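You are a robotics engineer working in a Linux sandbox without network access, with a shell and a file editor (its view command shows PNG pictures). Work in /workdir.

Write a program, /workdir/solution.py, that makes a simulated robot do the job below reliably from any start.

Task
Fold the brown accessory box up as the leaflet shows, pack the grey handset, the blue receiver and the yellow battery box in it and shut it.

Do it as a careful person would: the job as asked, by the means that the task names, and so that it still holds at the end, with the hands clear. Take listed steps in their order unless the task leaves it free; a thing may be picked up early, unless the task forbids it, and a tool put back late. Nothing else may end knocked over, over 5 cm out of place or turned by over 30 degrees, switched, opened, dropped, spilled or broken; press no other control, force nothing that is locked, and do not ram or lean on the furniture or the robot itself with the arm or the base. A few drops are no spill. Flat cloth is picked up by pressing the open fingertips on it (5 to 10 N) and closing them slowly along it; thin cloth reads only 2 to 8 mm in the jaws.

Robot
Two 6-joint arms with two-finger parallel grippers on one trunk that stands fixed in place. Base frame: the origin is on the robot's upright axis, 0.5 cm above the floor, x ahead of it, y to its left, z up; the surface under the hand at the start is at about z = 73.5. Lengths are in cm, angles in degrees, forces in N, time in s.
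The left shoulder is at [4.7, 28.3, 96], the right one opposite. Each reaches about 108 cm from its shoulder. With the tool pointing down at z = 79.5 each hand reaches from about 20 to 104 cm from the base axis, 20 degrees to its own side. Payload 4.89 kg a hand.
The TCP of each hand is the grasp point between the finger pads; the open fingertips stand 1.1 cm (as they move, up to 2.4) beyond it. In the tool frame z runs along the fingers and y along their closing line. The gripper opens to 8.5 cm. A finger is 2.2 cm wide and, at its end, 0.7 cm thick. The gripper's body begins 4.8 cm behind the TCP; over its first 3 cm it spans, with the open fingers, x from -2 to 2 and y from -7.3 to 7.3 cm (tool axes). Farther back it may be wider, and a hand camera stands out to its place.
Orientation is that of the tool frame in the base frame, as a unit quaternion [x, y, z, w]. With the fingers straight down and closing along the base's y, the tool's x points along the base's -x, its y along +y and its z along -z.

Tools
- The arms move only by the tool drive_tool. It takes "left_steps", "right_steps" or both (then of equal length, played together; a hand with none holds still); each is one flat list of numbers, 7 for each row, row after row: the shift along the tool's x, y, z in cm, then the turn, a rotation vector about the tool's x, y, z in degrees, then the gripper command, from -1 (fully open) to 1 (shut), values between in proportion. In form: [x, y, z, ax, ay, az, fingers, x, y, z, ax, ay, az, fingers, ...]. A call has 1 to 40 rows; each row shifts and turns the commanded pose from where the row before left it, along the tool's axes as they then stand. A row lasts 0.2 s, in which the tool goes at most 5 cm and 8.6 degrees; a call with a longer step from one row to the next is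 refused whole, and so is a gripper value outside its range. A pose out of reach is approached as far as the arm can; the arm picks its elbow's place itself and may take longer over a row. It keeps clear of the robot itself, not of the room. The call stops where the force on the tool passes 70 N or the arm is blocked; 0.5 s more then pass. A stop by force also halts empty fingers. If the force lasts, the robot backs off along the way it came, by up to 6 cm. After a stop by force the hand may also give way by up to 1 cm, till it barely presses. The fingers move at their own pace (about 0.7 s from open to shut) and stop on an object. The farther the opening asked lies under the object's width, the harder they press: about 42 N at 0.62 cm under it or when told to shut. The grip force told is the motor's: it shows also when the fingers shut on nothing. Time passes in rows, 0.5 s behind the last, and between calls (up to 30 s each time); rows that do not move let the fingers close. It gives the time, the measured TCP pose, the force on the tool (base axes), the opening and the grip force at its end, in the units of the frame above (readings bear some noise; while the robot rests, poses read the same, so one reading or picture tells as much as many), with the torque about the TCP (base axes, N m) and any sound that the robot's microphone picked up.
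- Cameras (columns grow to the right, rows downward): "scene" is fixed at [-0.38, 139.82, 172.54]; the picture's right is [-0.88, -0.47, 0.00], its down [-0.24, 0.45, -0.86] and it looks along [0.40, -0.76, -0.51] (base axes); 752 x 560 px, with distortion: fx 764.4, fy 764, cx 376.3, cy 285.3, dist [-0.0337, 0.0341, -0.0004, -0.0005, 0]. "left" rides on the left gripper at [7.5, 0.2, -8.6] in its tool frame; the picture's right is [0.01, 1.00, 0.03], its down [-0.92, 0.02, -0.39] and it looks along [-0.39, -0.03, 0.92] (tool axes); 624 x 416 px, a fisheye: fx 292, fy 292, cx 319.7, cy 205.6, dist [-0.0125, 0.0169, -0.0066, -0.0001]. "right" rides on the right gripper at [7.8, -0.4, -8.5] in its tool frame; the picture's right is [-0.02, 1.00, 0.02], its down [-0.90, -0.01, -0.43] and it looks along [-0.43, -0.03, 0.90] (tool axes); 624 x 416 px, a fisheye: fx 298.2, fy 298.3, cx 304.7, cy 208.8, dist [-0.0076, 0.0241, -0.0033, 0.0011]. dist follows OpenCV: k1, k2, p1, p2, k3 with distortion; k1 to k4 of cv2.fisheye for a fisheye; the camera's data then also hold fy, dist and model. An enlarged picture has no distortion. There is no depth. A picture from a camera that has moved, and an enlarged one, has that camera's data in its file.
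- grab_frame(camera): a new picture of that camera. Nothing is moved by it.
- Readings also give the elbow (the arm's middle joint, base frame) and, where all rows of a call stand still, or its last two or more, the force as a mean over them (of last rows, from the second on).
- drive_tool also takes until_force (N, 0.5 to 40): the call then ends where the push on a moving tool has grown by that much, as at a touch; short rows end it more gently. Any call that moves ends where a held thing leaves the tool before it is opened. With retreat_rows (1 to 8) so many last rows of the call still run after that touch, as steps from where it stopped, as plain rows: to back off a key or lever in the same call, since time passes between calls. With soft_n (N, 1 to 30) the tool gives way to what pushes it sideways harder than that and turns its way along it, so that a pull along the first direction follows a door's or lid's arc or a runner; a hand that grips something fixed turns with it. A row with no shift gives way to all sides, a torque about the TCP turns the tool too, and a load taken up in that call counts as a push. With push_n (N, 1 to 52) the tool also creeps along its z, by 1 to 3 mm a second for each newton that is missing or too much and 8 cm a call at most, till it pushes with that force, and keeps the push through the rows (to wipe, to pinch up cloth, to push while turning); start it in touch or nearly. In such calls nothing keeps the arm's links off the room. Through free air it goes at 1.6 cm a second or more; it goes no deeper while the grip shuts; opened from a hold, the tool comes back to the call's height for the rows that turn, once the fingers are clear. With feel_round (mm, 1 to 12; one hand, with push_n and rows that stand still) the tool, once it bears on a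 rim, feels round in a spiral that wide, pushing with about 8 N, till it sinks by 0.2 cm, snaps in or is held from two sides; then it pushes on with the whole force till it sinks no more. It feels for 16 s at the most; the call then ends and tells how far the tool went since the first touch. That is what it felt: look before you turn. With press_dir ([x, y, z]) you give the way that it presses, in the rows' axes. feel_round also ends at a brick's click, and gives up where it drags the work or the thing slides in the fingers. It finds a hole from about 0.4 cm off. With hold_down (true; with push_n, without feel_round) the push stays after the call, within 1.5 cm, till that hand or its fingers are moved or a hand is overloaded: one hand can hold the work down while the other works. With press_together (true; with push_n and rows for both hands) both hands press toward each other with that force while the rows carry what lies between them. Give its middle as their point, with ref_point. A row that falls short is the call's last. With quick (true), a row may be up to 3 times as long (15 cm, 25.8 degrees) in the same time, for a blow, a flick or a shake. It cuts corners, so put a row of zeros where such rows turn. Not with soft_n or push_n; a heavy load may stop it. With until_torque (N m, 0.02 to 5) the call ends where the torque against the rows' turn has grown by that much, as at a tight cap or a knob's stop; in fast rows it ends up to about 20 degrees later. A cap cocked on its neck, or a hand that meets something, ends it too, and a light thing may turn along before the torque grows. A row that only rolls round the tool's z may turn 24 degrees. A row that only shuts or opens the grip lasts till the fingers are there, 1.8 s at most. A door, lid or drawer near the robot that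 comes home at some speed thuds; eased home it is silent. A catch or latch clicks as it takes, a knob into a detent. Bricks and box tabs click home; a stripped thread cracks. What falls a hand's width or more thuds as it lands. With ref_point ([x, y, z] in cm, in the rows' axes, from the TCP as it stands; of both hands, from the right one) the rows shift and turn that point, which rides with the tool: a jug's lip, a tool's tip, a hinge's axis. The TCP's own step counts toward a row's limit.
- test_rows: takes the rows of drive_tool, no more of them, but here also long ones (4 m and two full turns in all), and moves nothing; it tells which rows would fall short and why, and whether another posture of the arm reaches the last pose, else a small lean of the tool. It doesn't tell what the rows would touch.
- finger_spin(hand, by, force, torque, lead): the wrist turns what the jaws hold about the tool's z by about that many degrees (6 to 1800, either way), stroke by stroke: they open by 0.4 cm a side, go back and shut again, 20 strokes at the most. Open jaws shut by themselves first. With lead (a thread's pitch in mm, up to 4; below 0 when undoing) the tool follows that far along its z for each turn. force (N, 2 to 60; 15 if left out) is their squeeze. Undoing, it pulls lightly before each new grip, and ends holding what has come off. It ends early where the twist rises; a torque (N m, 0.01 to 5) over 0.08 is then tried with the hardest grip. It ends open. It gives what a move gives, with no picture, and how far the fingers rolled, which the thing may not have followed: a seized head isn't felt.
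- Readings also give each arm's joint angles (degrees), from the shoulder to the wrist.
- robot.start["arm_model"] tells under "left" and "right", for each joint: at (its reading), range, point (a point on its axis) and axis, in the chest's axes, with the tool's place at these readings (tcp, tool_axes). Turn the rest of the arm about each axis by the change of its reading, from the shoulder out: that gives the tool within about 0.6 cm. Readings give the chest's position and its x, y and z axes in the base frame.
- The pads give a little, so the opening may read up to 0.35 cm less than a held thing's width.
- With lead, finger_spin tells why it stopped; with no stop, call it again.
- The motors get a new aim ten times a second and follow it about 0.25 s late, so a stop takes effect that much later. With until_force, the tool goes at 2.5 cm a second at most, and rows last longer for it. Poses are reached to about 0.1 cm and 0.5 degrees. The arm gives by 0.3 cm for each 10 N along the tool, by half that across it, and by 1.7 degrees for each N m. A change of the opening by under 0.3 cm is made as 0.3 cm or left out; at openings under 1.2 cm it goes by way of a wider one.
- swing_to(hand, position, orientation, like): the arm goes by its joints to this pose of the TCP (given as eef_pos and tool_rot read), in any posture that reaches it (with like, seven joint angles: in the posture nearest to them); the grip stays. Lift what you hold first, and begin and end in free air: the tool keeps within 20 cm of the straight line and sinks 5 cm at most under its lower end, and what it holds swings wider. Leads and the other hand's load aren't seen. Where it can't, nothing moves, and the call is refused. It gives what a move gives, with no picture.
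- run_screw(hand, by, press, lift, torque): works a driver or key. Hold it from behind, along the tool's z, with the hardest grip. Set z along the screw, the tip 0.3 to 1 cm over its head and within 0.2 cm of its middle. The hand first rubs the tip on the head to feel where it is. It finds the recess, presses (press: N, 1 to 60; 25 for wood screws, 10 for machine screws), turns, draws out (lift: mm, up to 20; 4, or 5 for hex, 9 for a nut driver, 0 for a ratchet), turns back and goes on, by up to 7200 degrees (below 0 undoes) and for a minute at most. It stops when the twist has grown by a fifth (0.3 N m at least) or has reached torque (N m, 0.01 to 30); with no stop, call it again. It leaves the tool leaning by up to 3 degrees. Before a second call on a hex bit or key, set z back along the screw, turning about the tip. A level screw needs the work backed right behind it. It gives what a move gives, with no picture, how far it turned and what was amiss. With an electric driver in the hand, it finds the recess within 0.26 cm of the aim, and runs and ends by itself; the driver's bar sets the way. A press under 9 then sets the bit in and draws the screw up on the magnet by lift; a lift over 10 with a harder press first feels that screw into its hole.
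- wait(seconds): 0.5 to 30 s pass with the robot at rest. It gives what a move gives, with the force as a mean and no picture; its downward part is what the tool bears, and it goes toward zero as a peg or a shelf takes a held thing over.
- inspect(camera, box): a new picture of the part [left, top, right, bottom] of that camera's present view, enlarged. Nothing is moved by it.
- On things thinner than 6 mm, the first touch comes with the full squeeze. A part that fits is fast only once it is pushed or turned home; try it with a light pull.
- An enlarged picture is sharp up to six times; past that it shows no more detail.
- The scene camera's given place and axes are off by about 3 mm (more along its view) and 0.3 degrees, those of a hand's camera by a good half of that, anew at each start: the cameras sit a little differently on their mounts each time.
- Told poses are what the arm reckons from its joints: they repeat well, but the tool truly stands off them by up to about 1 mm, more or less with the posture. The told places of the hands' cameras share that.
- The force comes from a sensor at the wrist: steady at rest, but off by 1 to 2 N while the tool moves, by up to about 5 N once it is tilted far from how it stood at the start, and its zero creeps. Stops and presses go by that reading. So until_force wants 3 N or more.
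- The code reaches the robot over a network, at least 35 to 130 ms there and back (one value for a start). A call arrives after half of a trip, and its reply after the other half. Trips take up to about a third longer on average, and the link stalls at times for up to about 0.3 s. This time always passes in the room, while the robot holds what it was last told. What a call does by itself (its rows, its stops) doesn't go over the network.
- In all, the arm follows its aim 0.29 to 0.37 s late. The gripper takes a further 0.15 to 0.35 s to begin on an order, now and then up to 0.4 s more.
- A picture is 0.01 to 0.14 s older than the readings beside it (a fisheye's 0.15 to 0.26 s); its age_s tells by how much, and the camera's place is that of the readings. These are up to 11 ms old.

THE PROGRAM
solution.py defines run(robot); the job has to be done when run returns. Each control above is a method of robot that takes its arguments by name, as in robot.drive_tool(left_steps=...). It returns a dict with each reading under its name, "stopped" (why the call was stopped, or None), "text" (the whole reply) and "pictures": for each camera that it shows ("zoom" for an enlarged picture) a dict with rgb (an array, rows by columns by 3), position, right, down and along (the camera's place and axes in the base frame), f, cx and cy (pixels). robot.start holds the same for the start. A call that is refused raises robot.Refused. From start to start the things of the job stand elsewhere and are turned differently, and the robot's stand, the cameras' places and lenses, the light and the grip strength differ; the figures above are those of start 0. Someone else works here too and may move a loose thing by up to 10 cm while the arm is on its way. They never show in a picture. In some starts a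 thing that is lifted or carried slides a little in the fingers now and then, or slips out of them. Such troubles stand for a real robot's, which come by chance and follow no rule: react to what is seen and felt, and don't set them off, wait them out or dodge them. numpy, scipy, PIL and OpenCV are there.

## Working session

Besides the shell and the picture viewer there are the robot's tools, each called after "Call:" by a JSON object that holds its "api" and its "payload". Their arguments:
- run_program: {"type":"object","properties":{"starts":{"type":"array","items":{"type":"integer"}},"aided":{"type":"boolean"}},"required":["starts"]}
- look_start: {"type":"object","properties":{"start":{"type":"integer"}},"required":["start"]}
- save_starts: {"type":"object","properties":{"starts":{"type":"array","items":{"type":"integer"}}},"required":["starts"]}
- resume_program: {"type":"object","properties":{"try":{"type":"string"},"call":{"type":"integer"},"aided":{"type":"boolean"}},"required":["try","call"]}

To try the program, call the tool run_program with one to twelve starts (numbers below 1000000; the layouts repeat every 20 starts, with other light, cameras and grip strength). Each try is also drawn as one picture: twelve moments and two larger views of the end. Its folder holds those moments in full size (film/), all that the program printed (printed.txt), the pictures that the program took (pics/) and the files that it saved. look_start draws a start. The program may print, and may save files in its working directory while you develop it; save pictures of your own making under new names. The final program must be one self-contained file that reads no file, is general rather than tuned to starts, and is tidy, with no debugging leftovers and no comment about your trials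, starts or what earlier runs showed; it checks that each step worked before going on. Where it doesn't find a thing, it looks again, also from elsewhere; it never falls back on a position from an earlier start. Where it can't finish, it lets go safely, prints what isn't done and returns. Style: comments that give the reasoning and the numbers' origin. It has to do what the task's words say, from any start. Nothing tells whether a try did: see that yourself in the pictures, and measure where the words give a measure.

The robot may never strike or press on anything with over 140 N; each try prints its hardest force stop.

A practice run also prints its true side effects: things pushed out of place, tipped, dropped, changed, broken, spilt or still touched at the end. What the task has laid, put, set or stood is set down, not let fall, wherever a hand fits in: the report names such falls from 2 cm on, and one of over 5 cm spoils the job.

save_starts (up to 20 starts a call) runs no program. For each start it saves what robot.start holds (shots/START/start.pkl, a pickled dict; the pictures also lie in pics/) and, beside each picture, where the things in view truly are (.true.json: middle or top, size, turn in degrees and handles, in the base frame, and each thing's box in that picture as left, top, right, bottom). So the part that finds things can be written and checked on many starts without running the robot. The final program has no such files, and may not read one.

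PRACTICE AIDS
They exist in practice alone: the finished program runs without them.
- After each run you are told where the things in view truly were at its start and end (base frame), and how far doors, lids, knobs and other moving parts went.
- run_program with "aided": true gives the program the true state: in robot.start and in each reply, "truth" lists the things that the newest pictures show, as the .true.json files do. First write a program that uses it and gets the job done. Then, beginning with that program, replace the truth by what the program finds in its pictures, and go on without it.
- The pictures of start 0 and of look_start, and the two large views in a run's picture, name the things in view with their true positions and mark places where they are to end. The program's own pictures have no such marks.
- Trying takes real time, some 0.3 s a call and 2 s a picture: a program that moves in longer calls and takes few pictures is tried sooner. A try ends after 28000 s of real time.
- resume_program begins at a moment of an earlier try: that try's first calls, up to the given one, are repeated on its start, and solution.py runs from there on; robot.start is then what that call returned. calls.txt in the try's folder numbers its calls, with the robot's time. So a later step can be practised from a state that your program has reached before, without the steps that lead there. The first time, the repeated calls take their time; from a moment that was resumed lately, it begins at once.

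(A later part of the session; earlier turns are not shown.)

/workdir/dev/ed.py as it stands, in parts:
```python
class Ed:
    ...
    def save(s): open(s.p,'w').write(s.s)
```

```bash
cd /workdir && ls -d runs/059* && ls runs/059_start84 runs/059_start84/pics | head -100 && ls runs/059_start84/film && wc solution.py && cat runs/059_start84/printed.txt
```

```text
runs/059_start84
runs/059_start85
runs/059_start86
runs/059_start87
runs/059_start88
runs/059_start89
runs/059_start90
runs/059_start91
runs/059_start92
runs/059_start93
runs/059_start94
runs/059_start95
runs/059_start84:
calls.txt
film
film.png
pics
printed.txt
solution.py

runs/059_start84/pics:
000_left.json
000_left.png
000_right.json
000_right.png
000_scene.json
000_scene.png
003_left.json
003_left.png
004_right.json
004_right.png
008_left.json
008_left.png
009_right.json
009_right.png
013_left.json
013_left.png
014_right.json
014_right.png
018_left.json
018_left.png
019_right.json
019_right.png
031_right.json
031_right.png
045_right.json
045_right.png
049_left.json
049_left.png
050_right.json
050_right.png
058_left.json
058_left.png
059_right.json
059_right.png
062_left.json
062_left.png
063_right.json
063_right.png
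094_left.json
094_left.png
095_right.json
095_right.png
099_left.json
099_left.png
100_right.json
100_right.png
116_left.json
116_left.png
117_right.json
117_right.png
133_left.json
133_left.png
134_right.json
134_right.png
138_left.json
138_left.png
139_right.json
139_right.png
183_left.json
183_left.png
184_right.json
184_right.png
188_left.json
188_left.png
189_right.json
189_right.png
215_left.json
215_left.png
216_right.json
216_right.png
219_left.json
219_left.png
220_right.json
220_right.png
232_left.json
232_left.png
233_right.json
233_right.png
239_right.json
239_right.png
246_right.json
246_right.png
253_right.json
253_right.png
258_right.json
258_right.png
266_right.json
266_right.png
272_right.json
272_right.png
278_left.json
00_0s.png
01_24s.png
02_52s.png
03_76s.png
04_103s.png
05_135s.png
06_184s.png
07_233s.png
08_289s.png
09_363s.png
10_474s.png
11_568s.png
 1486  9973 76166 solution.py
Looking again: something holds the hand back
The box is folded, packed and shut.
```

```bash
cd /workdir && grep -n "^def \|^class \|^    def " solution.py | head -150; grep -n -i "open(\|imread\|imwrite\|pickle\|truth\|debug\|start [0-9]\|run 0" solution.py
```

```text
40:class Trouble(Exception):
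44:def vec(*parts):
48:def unit(v):
52:def sind(deg):
56:def cosd(deg):
60:def rot(axis, deg):
64:def spin(R, S):
69:def wrap(deg, period=360):
73:def tool_axes(along, camera_side):
80:def tip_length(width):
85:class Pose:
88:    def __init__(self, p, R, width):
91:    def __add__(self, shift):
94:    def opened(self, width):
98:    def tips(self):
102:class Frame:
106:    def __init__(self, x, y, z, yaw, mirror=1):
110:    def world(self, p):
113:    def local(self, p):
116:    def toward(self, other, part):
122:    def pose(self, p, along, camera_side, width, finger=None):
130:def blank_frame(x, y, z, yaw):
134:def overreach(hand, pose):
140:def homeward(hand, p):
144:def leaned_home(hand, pose, deg):
150:def leaning(toward, deg):
155:class Arms:
158:    def __init__(self, robot):
163:    def note(self, reply):
167:    def at(self, hand):
171:    def force(self, hand):
174:    def tare(self, hand):
180:    def give(self, hand, push):
188:    def led(self, hand, pose):
195:    def spaced(self, ways, step, turn):
207:    def rows(self, hand, way):
211:    def move(self, ways, step=4.5, turn=8.4, check_load=lambda: None, **options):
234:    def go(self, hand, *poses, **options):
237:    def wait(self, seconds):
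240:    def await_fingers(self, hands):
247:    def press(self, touches, force):
262:def outline(*corners, pitch=0.5):
268:def both_halves(*corners):
272:def cut_panels():
300:def box_shape(frame, folds):
316:class Item(Frame):
319:    def __init__(self, name, stance, x, y, z, yaw, pitch=0, roll=0):
331:    def moved(self, x, y, yaw):
334:    def levelled(self, z):
337:    def grip(self, way, pitch, roll=0, play=0):
345:def resting(name, stance, x, y, z, yaw=0, roll=0):
361:def cells(points):
366:def sample(image, at, outside=np.nan):
371:def filled(size, polygons):
378:def footprint(shape):
382:def distance_to(mask):
386:class View:
389:    def __init__(self, picture, hand, mount):
405:    def remount(self, mount):
411:    def pixels(self, points):
418:    def palette(self, z):
435:    def sort(self, palette):
453:    def plan(self, image, z):
457:def plan_of(views, paint, z):
463:def search(plan, shape_at, yaws, allowed=True):
478:def faces(shape, parts=(-0.5, 0.5)):
482:def silhouette(view, shape):
486:def find_edges(view, paint, shape, window):
506:def fit(views, paint, shape_of, guess, spread, windows=(1.2, 0.7, 0.35)):
531:def measure_fold(views, frame, folds, name):
534:    def mismatch(angle):
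542:def behind(shape, views, paint):
549:def search_item(views, like, allowed):
555:def fit_tumbled(views, name, z, allowed):
558:    def placed(stance):
563:    def fitted(item, tilt):
581:def table_margin(views, z):
587:    def edge(inward, turns, offsets, stretch):
609:class Table:
612:    def __init__(self, views, z, loose):
619:    def margin(self, points):
622:    def clearance(self, points):
634:def near(frame, radius):
638:def lack(values, wanted):
642:def room_left(points, start, goal):
650:def in_the_way(items, start, goal):
654:def working_place(table, items, box, slack):
658:    def awkwardness(frame):
666:    def with_the_way(frame):
676:def parking_place(table, items, name, start, goal):
692:def finger_gap(pose, points):
698:def bulk(pose):
703:def too_far_back(table, hand, pose):
708:def best_grip(table, item, hand, obstacles):
712:    def awkwardness(choice):
723:class Job:
724:    def __init__(self, robot):
734:    def front(self):
739:    def back(self):
742:    def outward(self, hand):
745:    def upright(self, x, y, height, camera_side=-X):
748:    def raised(self, hand, pose, height):
753:    def hover(self, goals, height=7.0):
765:    def travel(self, goals, height=7.0, check=False):
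772:    def stand_aside(self, *hands):
775:    def let_go(self):
784:    def carefully(self, step, *arguments):
795:    def look(self, hands=HANDS):
806:    def look_around(self):
815:    def spot_item(self, like, views, allowed, least=0.5):
826:    def spot_blank(self, views):
835:    def spot_items(self, views):
841:    def calibrate(self, views, height_spread):
856:    def survey(self):
870:    def walls(self):
873:    def missing_items(self, views):
877:    def find_item(self, name):
888:    def fit_box(self, views, start, folds):
900:    def places_to_try(self, views):
910:    def look_at_box(self):
922:    def lid_angle(self):
925:    def locate_box(self, *creases):
944:    def box_in_place(self, views):
949:    def feel_table(self):
960:    def way_out(self, hand, pose):
965:    def holds(self, hand, item):
969:    def obstacles(self, item):
974:    def can_grip(self, item, hand):
980:    def approach(self, hand, pose):
986:    def draw_out(self, item, hand):
1007:    def pick(self, item, hand):
1033:    def carry(self, item, hand, *way):
1041:    def lower(self, hand, goal):
1048:    def move_item(self, item, hand, place):
1072:    def deliver(self, item, hand, place):
1078:    def bring(self, name, place_now, will_do=lambda name: False):
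1098:    def slide(self, goal):
1127:    def make_room(self):
1142:    def hold_pose(self, hand, p):
1147:    def hold(self, holder, y, force, hand, start):
1153:    def peel_pose(self, hand, p, out, width=8.5):
1159:    def peel_start(self, hand, hinge, out, length):
1162:    def peel(self, hand, hinge, out, length, angle=75, push=18):
1187:    def crease(self, hand, hinge, out, length, angle, force, seconds):
1208:    def fold_sides(self, names):
1222:    def fold_ears(self, names):
1243:    def roll_front(self, _names):
1302:    def fold_lid_edges(self, names):
1317:    def raise_lid(self):
1350:    def tuck(self):
```

```bash
cd /workdir && cmp solution.py runs/059_start84/solution.py && echo same; sed -n 1345,1486p solution.py; ls runs/059_start85/pics | grep png | tail -24; tail -60 runs/059_start85/calls.txt | cut -c1-140
```

```text
same
        arms.go(hand, *[at_back(foot, 17.5, a, 55) for a in (35, 50, 65, 80, 95)],
                *[at_back(foot + Z * WALL, 13, a, 50) for a in (110, 125)], step=2.5)
        arms.wait(4)
        arms.go(hand, *[at_back(foot, 17, a, 55) for a in (100, 85, 70, 50)], at_back(foot, 24, 45, 55))

    def tuck(self):
        """One open hand takes the lid down with one finger and keeps the back wall upright with the
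        other; the second hand pushes the flap in behind the front wall. The lid's angle counts from
        lying open (0) to shut (180)."""
        arms, box, hand = self.arms, self.box, self.back
        hinge = vec(0, END_Y, CARD / 2 + WALL)

        def on_lid(a, r):
            return hinge + rot(X, a) @ vec(0, r, -CARD / 2)

        def upper(p, lean):
            return box.pose(p, leaning(Y, lean), -X, 8.5, finger=-Y)

        def clamp(a):
            low = vec(0, END_Y, 3.4)
            p = min((on_lid(a, r) for r in np.arange(6, 9, 0.02)), key=lambda p: abs(norm(p - low) - 8.5))
            return upper(p, np.degrees(np.arcsin((p[2] - low[2]) / 8.5)))

        def facing(p):
            return box.pose(p - 1.1 * vec(0, cosd(40), sind(40)), leaning(-Y, 40), -Y, 0)

        def on_flap(a, flap):
            # The fingers touch ever nearer the crease, to stay above the front wall; their arm gives by 0.2 cm.
            return facing(hinge + rot(X, a) @ Y * LID + rot(X, a + flap) @ vec(0, 2 - (a - 160) / 14, -CARD / 2) + 0.2 * Y)

        # The front hand first stands before the box, which would else slide off from the lid's push.
        stop, away = facing(vec(0, -END_Y - CARD / 2, 3.6)), box.axes @ -Y
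        self.hover({self.front: stop + away, hand: upper((0, 26, 18), 52)})
        if not self.box_in_place(self.look([self.front])):
            raise Trouble("the box is no longer where it was")
        arms.tare(hand)
        arms.move({self.front: [stop + away, stop], hand: [upper((0, 21, 13), 52), upper((0, 16, 10), 52)]})
        arms.go(hand, upper((0, 9, 11.3), 52), upper(on_lid(115, 7.8), 52))
        for a in (135, 150, 160):
            if arms.go(hand, clamp(a), until_force=12):
                raise Trouble("a wing caught on a side wall")
        arms.go(self.front, stop + away * 3, stop + away * 3 + Z * 5)
        for a, flap in ((160, 50), (160, 70), (160, 88), (161, 103), (163, 103), (165, 103), (167, 102), (169, 101)):
            arms.move({hand: [arms.led(hand, clamp(a))], self.front: [on_flap(a, flap)]})
        # At 172 degrees the flap's edge is 1.3 cm down behind the wall.
        for a in (171, 172):
            arms.go(hand, arms.led(hand, clamp(a)))
        arms.go(self.front, arms.aim[self.front] + away * 4)
        for a in (176, 179):
            arms.go(hand, clamp(a))
        arms.wait(5)
        arms.go(hand, clamp(178) + -away, clamp(178) + (Z * 8 - away), step=1)

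    # ----- The job -----
    def get_ready(self):
        if not any(self.carefully(self.survey) for _ in range(4)):
            raise Trouble("the things on the table could not be made out")
        self.make_room()

    def fold(self, step, wanted, slack):
        """Do a folding step, and again for the creases that are then seen to be short of their angle."""
        left = list(wanted)
        for _ in range(8):
            if norm(self.box.origin - self.place.origin) > 2.5:
                self.make_room()
            if self.carefully(step, left):
                self.folds.update(wanted)
            self.folds = {**dict.fromkeys(wanted, 0), **self.folds}
            self.locate_box(*wanted)
            left = [name for name in wanted if self.folds[name] < wanted[name] - slack]
            if not left:
                return
        raise Trouble("these would not stay folded: " + ", ".join(left))

    def lies_packed(self, name):
        """Lower than the lid, and clear of where the wings and the flap come down."""
        x, y, z = self.box.local(np.vstack(faces(self.items[name].shape))).T
        return abs(x).max() < WING_X - CARD and -5.9 < y.min() and y.max() < END_Y and z.max() < WALL

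    def pack(self, name):
        def place():
            return resting(name, self.items[name].stance, *self.box.world((*SPOTS[name], CARD)), wrap(self.box.yaw, 180))

        self.bring(name, place, self.lies_packed)

    def check_contents(self):
        for _ in range(4):
            for name in self.missing_items(next(self.look_around())):
                self.locate_box()
                self.find_item(name)
            astray = [name for name in ITEMS if not self.lies_packed(name)]
            if not astray:
                return
            self.pack(astray[0])
        raise Trouble("the items would not all stay in the box")

    def shut(self):
        self.locate_box()
        for _ in range(6):
            if self.lid_angle() < 40:
                if self.carefully(self.raise_lid):
                    self.folds.update(back=45, lid=15)
            elif self.carefully(self.tuck):
                self.folds.update(back=87, lid=92, flap=88)
            self.folds = {"back": 0, "lid": 0, **self.folds}
            self.locate_box("back", "lid")
            if self.lid_angle() > 176:
                return
        raise Trouble("the lid would not stay shut")

    def steps(self):
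        """In the leaflet's order."""
        ears = [f"{side} {end} ear" for end in ("front", "back") for side in ("far", "near")]
        return [("making room", self.get_ready),
                ("the sides", self.fold, self.fold_sides, {"near side": 90, "far side": 90}, 12),
                ("the ears", self.fold, self.fold_ears, dict.fromkeys(ears, 85), 30),
                ("the front wall", self.fold, self.roll_front, {"front": 90}, 20),
                ("the lid's wings", self.fold, self.fold_lid_edges, {"far wing": 90, "near wing": 90}, 7),
                ("the lid's flap", self.fold, self.fold_lid_edges, {"flap": 45}, 22),
                *[("packing the " + name, self.pack, name) for name in ITEMS],
                ("checking the contents", self.check_contents),
                ("shutting the box", self.shut)]

    def work(self):
        steps = self.steps()
        try:
            while steps:
                _, step, *arguments = steps[0]
                step(*arguments)
                del steps[0]
            print("The box is folded, packed and shut.")
        except (Trouble, self.robot.Refused) as trouble:
            print(f"Stopped: {trouble}. Not done: " + ", ".join(step[0] for step in steps) + ".")
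        try:
            self.let_go()
            self.stand_aside(*HANDS)
        except (Trouble, self.robot.Refused) as trouble:
            print("The hands could not be taken aside:", trouble)


def run(robot):
    Job(robot).work()
231_left.png
232_right.png
237_right.png
245_right.png
251_right.png
257_right.png
264_right.png
271_right.png
276_left.png
284_left.png
290_left.png
293_left.png
294_right.png
297_left.png
298_right.png
302_left.png
303_right.png
306_left.png
307_right.png
326_left.png
327_right.png
330_right.png
356_left.png
357_right.png
258 402.5 s grab_frame
259 402.6 s grab_frame
260 407.1 s drive_tool
261 408.1 s wait
262 408.2 s grab_frame
263 408.2 s grab_frame
264 413.9 s drive_tool
265 414.9 s wait
266 415.0 s grab_frame
267 415.0 s grab_frame
268 416.2 s drive_tool
269 417.7 s drive_tool
270 419.2 s drive_tool
271 422.1 s drive_tool
272 423.8 s drive_tool
273 425.1 s drive_tool
274 426.4 s drive_tool
275 429.7 s drive_tool
276 431.0 s drive_tool
277 433.0 s drive_tool
278 436.7 s drive_tool
279 441.2 s wait
280 444.5 s drive_tool
281 450.8 s drive_tool
282 453.2 s drive_tool
283 454.2 s wait
284 454.3 s grab_frame
285 454.4 s grab_frame
286 458.0 s drive_tool
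287 459.0 s wait
288 459.1 s grab_frame
289 460.9 s drive_tool
290 463.1 s drive_tool
291 464.8 s drive_tool
292 465.9 s drive_tool
293 467.0 s drive_tool
294 468.3 s drive_tool
295 470.1 s drive_tool
296 471.0 s drive_tool
297 471.9 s drive_tool
298 472.8 s drive_tool
299 473.7 s drive_tool
300 474.8 s drive_tool
301 475.7 s drive_tool
302 476.6 s drive_tool
303 477.5 s drive_tool
304 478.4 s drive_tool
305 480.2 s drive_tool
306 481.1 s drive_tool
307 482.0 s drive_tool
308 487.5 s wait
309 490.2 s drive_tool
310 495.3 s drive_tool
311 497.3 s drive_tool
312 498.3 s wait
313 498.4 s grab_frame
314 498.5 s grab_frame
315 499.7 s drive_tool
316 500.6 s drive_tool
317 504.2 s drive_tool
```

```bash
cd /workdir && rm -f /tmp/a.png /tmp/b.png && cat > /tmp/mont.py <<'E'
import glob, os
from PIL import Image, ImageDraw
A=Image.new('RGB',(4*468,3*312)); B=A.copy()
for i,s in enumerate(range(84,96)):
    ps=sorted(glob.glob(f'runs/059_start{s}/pics/*.png'))
    names=[os.path.basename(p) for p in ps]
    print(s,names[-8:])
    single=ps[-3]; hand=single.split('_')[-1]
    before=[p for p in ps[:-3] if p.endswith(hand)][-1]
    last=[p for p in ps if p.endswith(hand)][-1]
    for M,p in((A,before),(B,last)):
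        im=Image.open(p).convert('RGB').resize((468,312))
        ImageDraw.Draw(im).text((4,4),f'{s} {os.path.basename(p)}',fill=(255,0,0))
        M.paste(im,((i%4)*468,(i//4)*312))
A.save('/tmp/a.png'); B.save('/tmp/b.png')
E
python3 /tmp/mont.py
```

```text
84 ['327_left.png', '328_right.png', '331_right.png', '348_left.png', '349_right.png', '352_right.png', '379_left.png', '380_right.png']
85 ['303_right.png', '306_left.png', '307_right.png', '326_left.png', '327_right.png', '330_right.png', '356_left.png', '357_right.png']
86 ['306_right.png', '309_left.png', '310_right.png', '328_left.png', '329_right.png', '333_right.png', '359_left.png', '360_right.png']
87 ['325_right.png', '328_left.png', '329_right.png', '348_left.png', '349_right.png', '352_right.png', '378_left.png', '379_right.png']
88 ['303_right.png', '307_left.png', '308_right.png', '326_left.png', '327_right.png', '330_right.png', '357_left.png', '358_right.png']
89 ['322_right.png', '325_left.png', '326_right.png', '345_left.png', '346_right.png', '349_left.png', '375_left.png', '376_right.png']
90 ['320_right.png', '324_left.png', '325_right.png', '343_left.png', '344_right.png', '347_right.png', '374_left.png', '375_right.png']
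91 ['306_right.png', '309_left.png', '310_right.png', '329_left.png', '330_right.png', '333_right.png', '359_left.png', '360_right.png']
92 ['327_right.png', '331_left.png', '332_right.png', '350_left.png', '351_right.png', '354_right.png', '380_left.png', '382_right.png']
93 ['306_right.png', '310_left.png', '311_right.png', '329_left.png', '330_right.png', '333_right.png', '360_left.png', '361_right.png']
94 ['328_right.png', '331_left.png', '332_right.png', '351_left.png', '352_right.png', '355_left.png', '381_left.png', '382_right.png']
95 ['304_right.png', '307_left.png', '308_right.png', '328_left.png', '329_right.png', '332_right.png', '358_left.png', '359_right.png']
```

View /tmp/a.png

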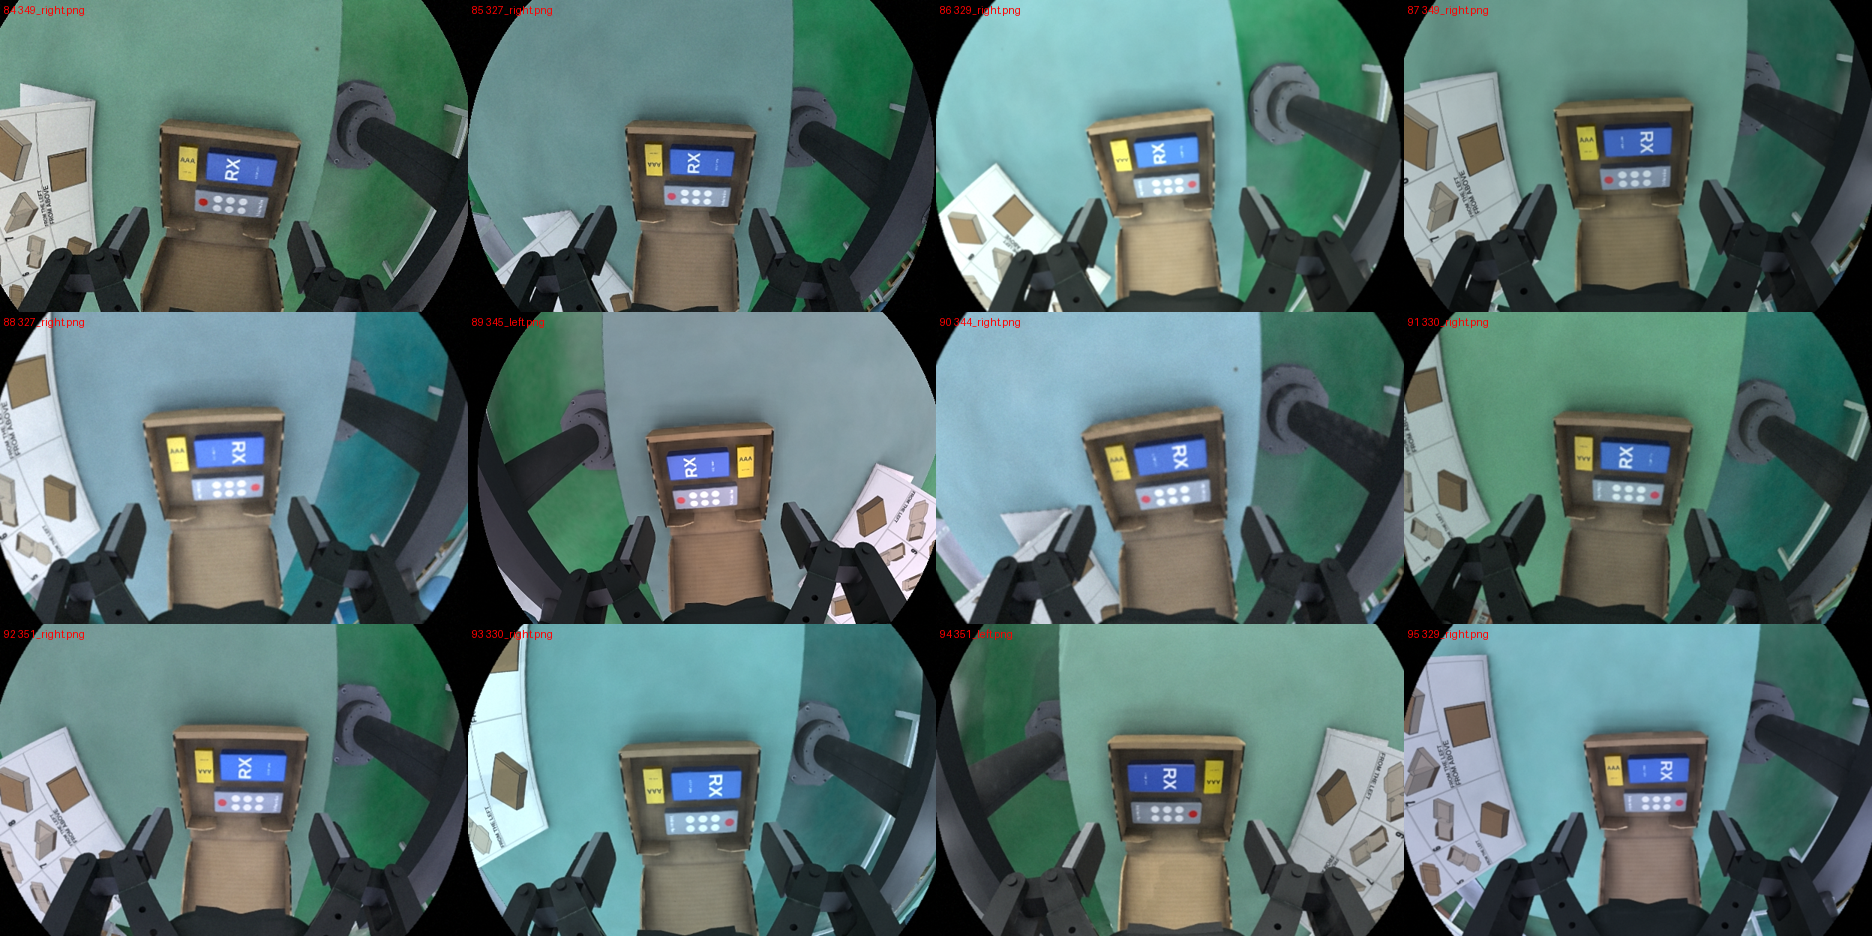

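View /tmp/b.png

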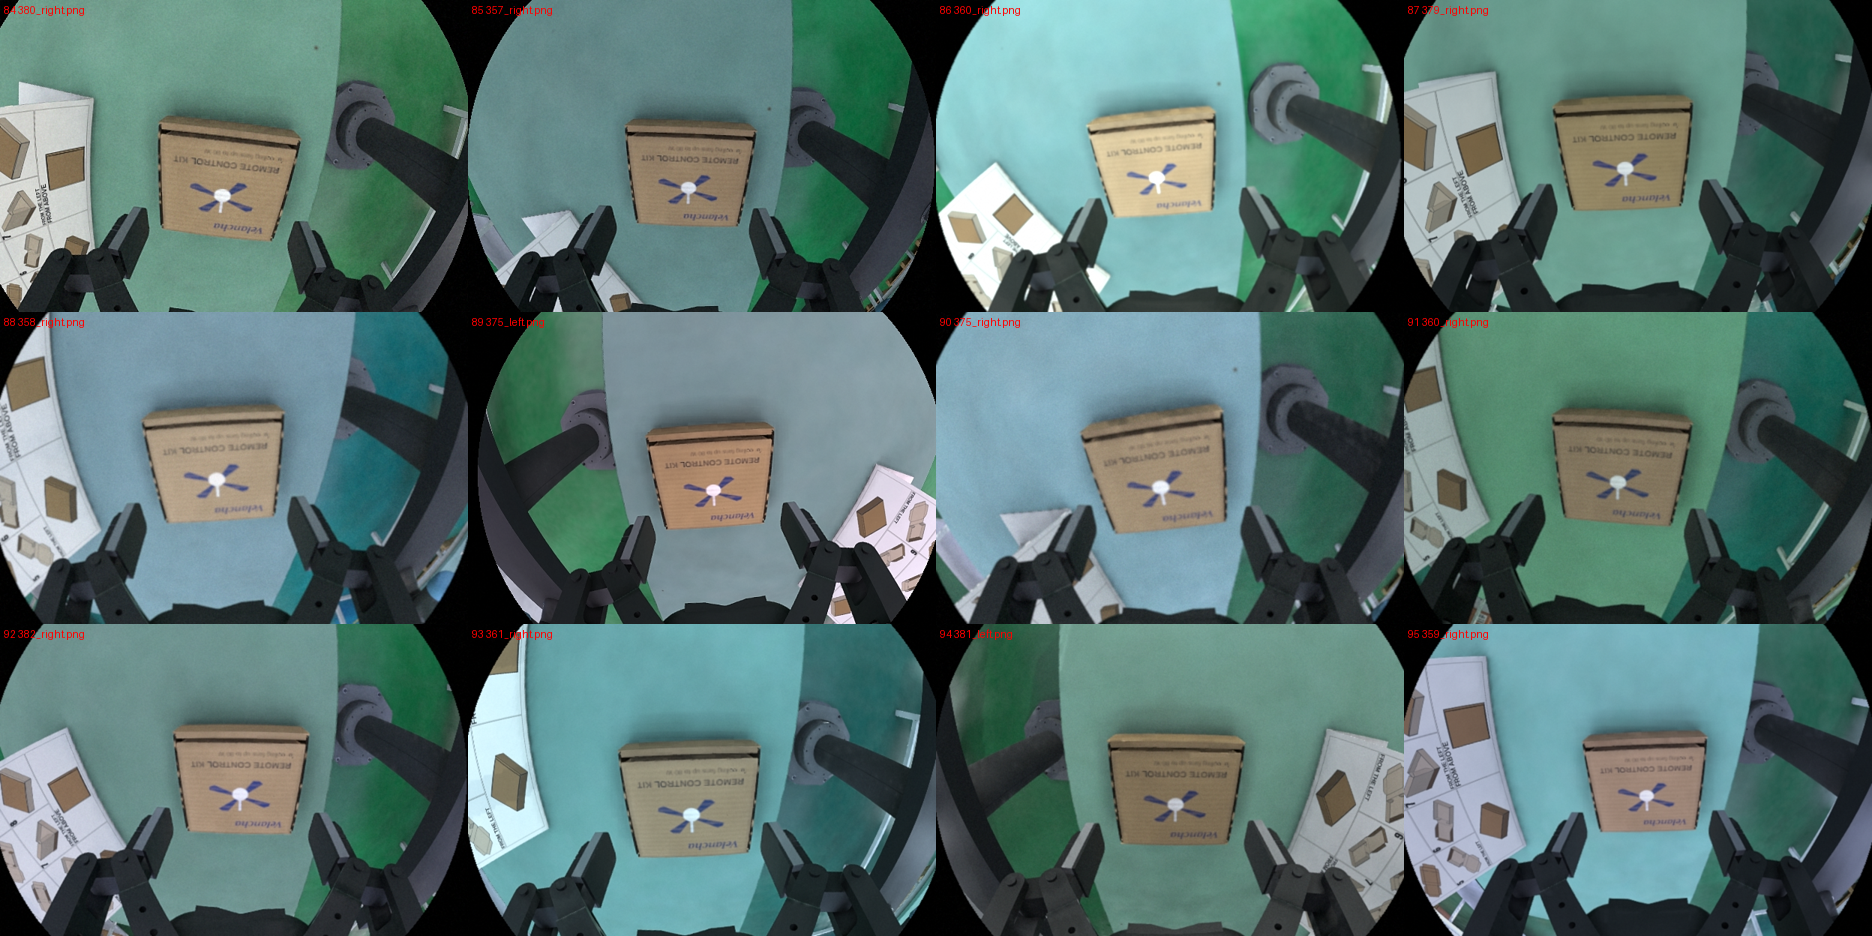

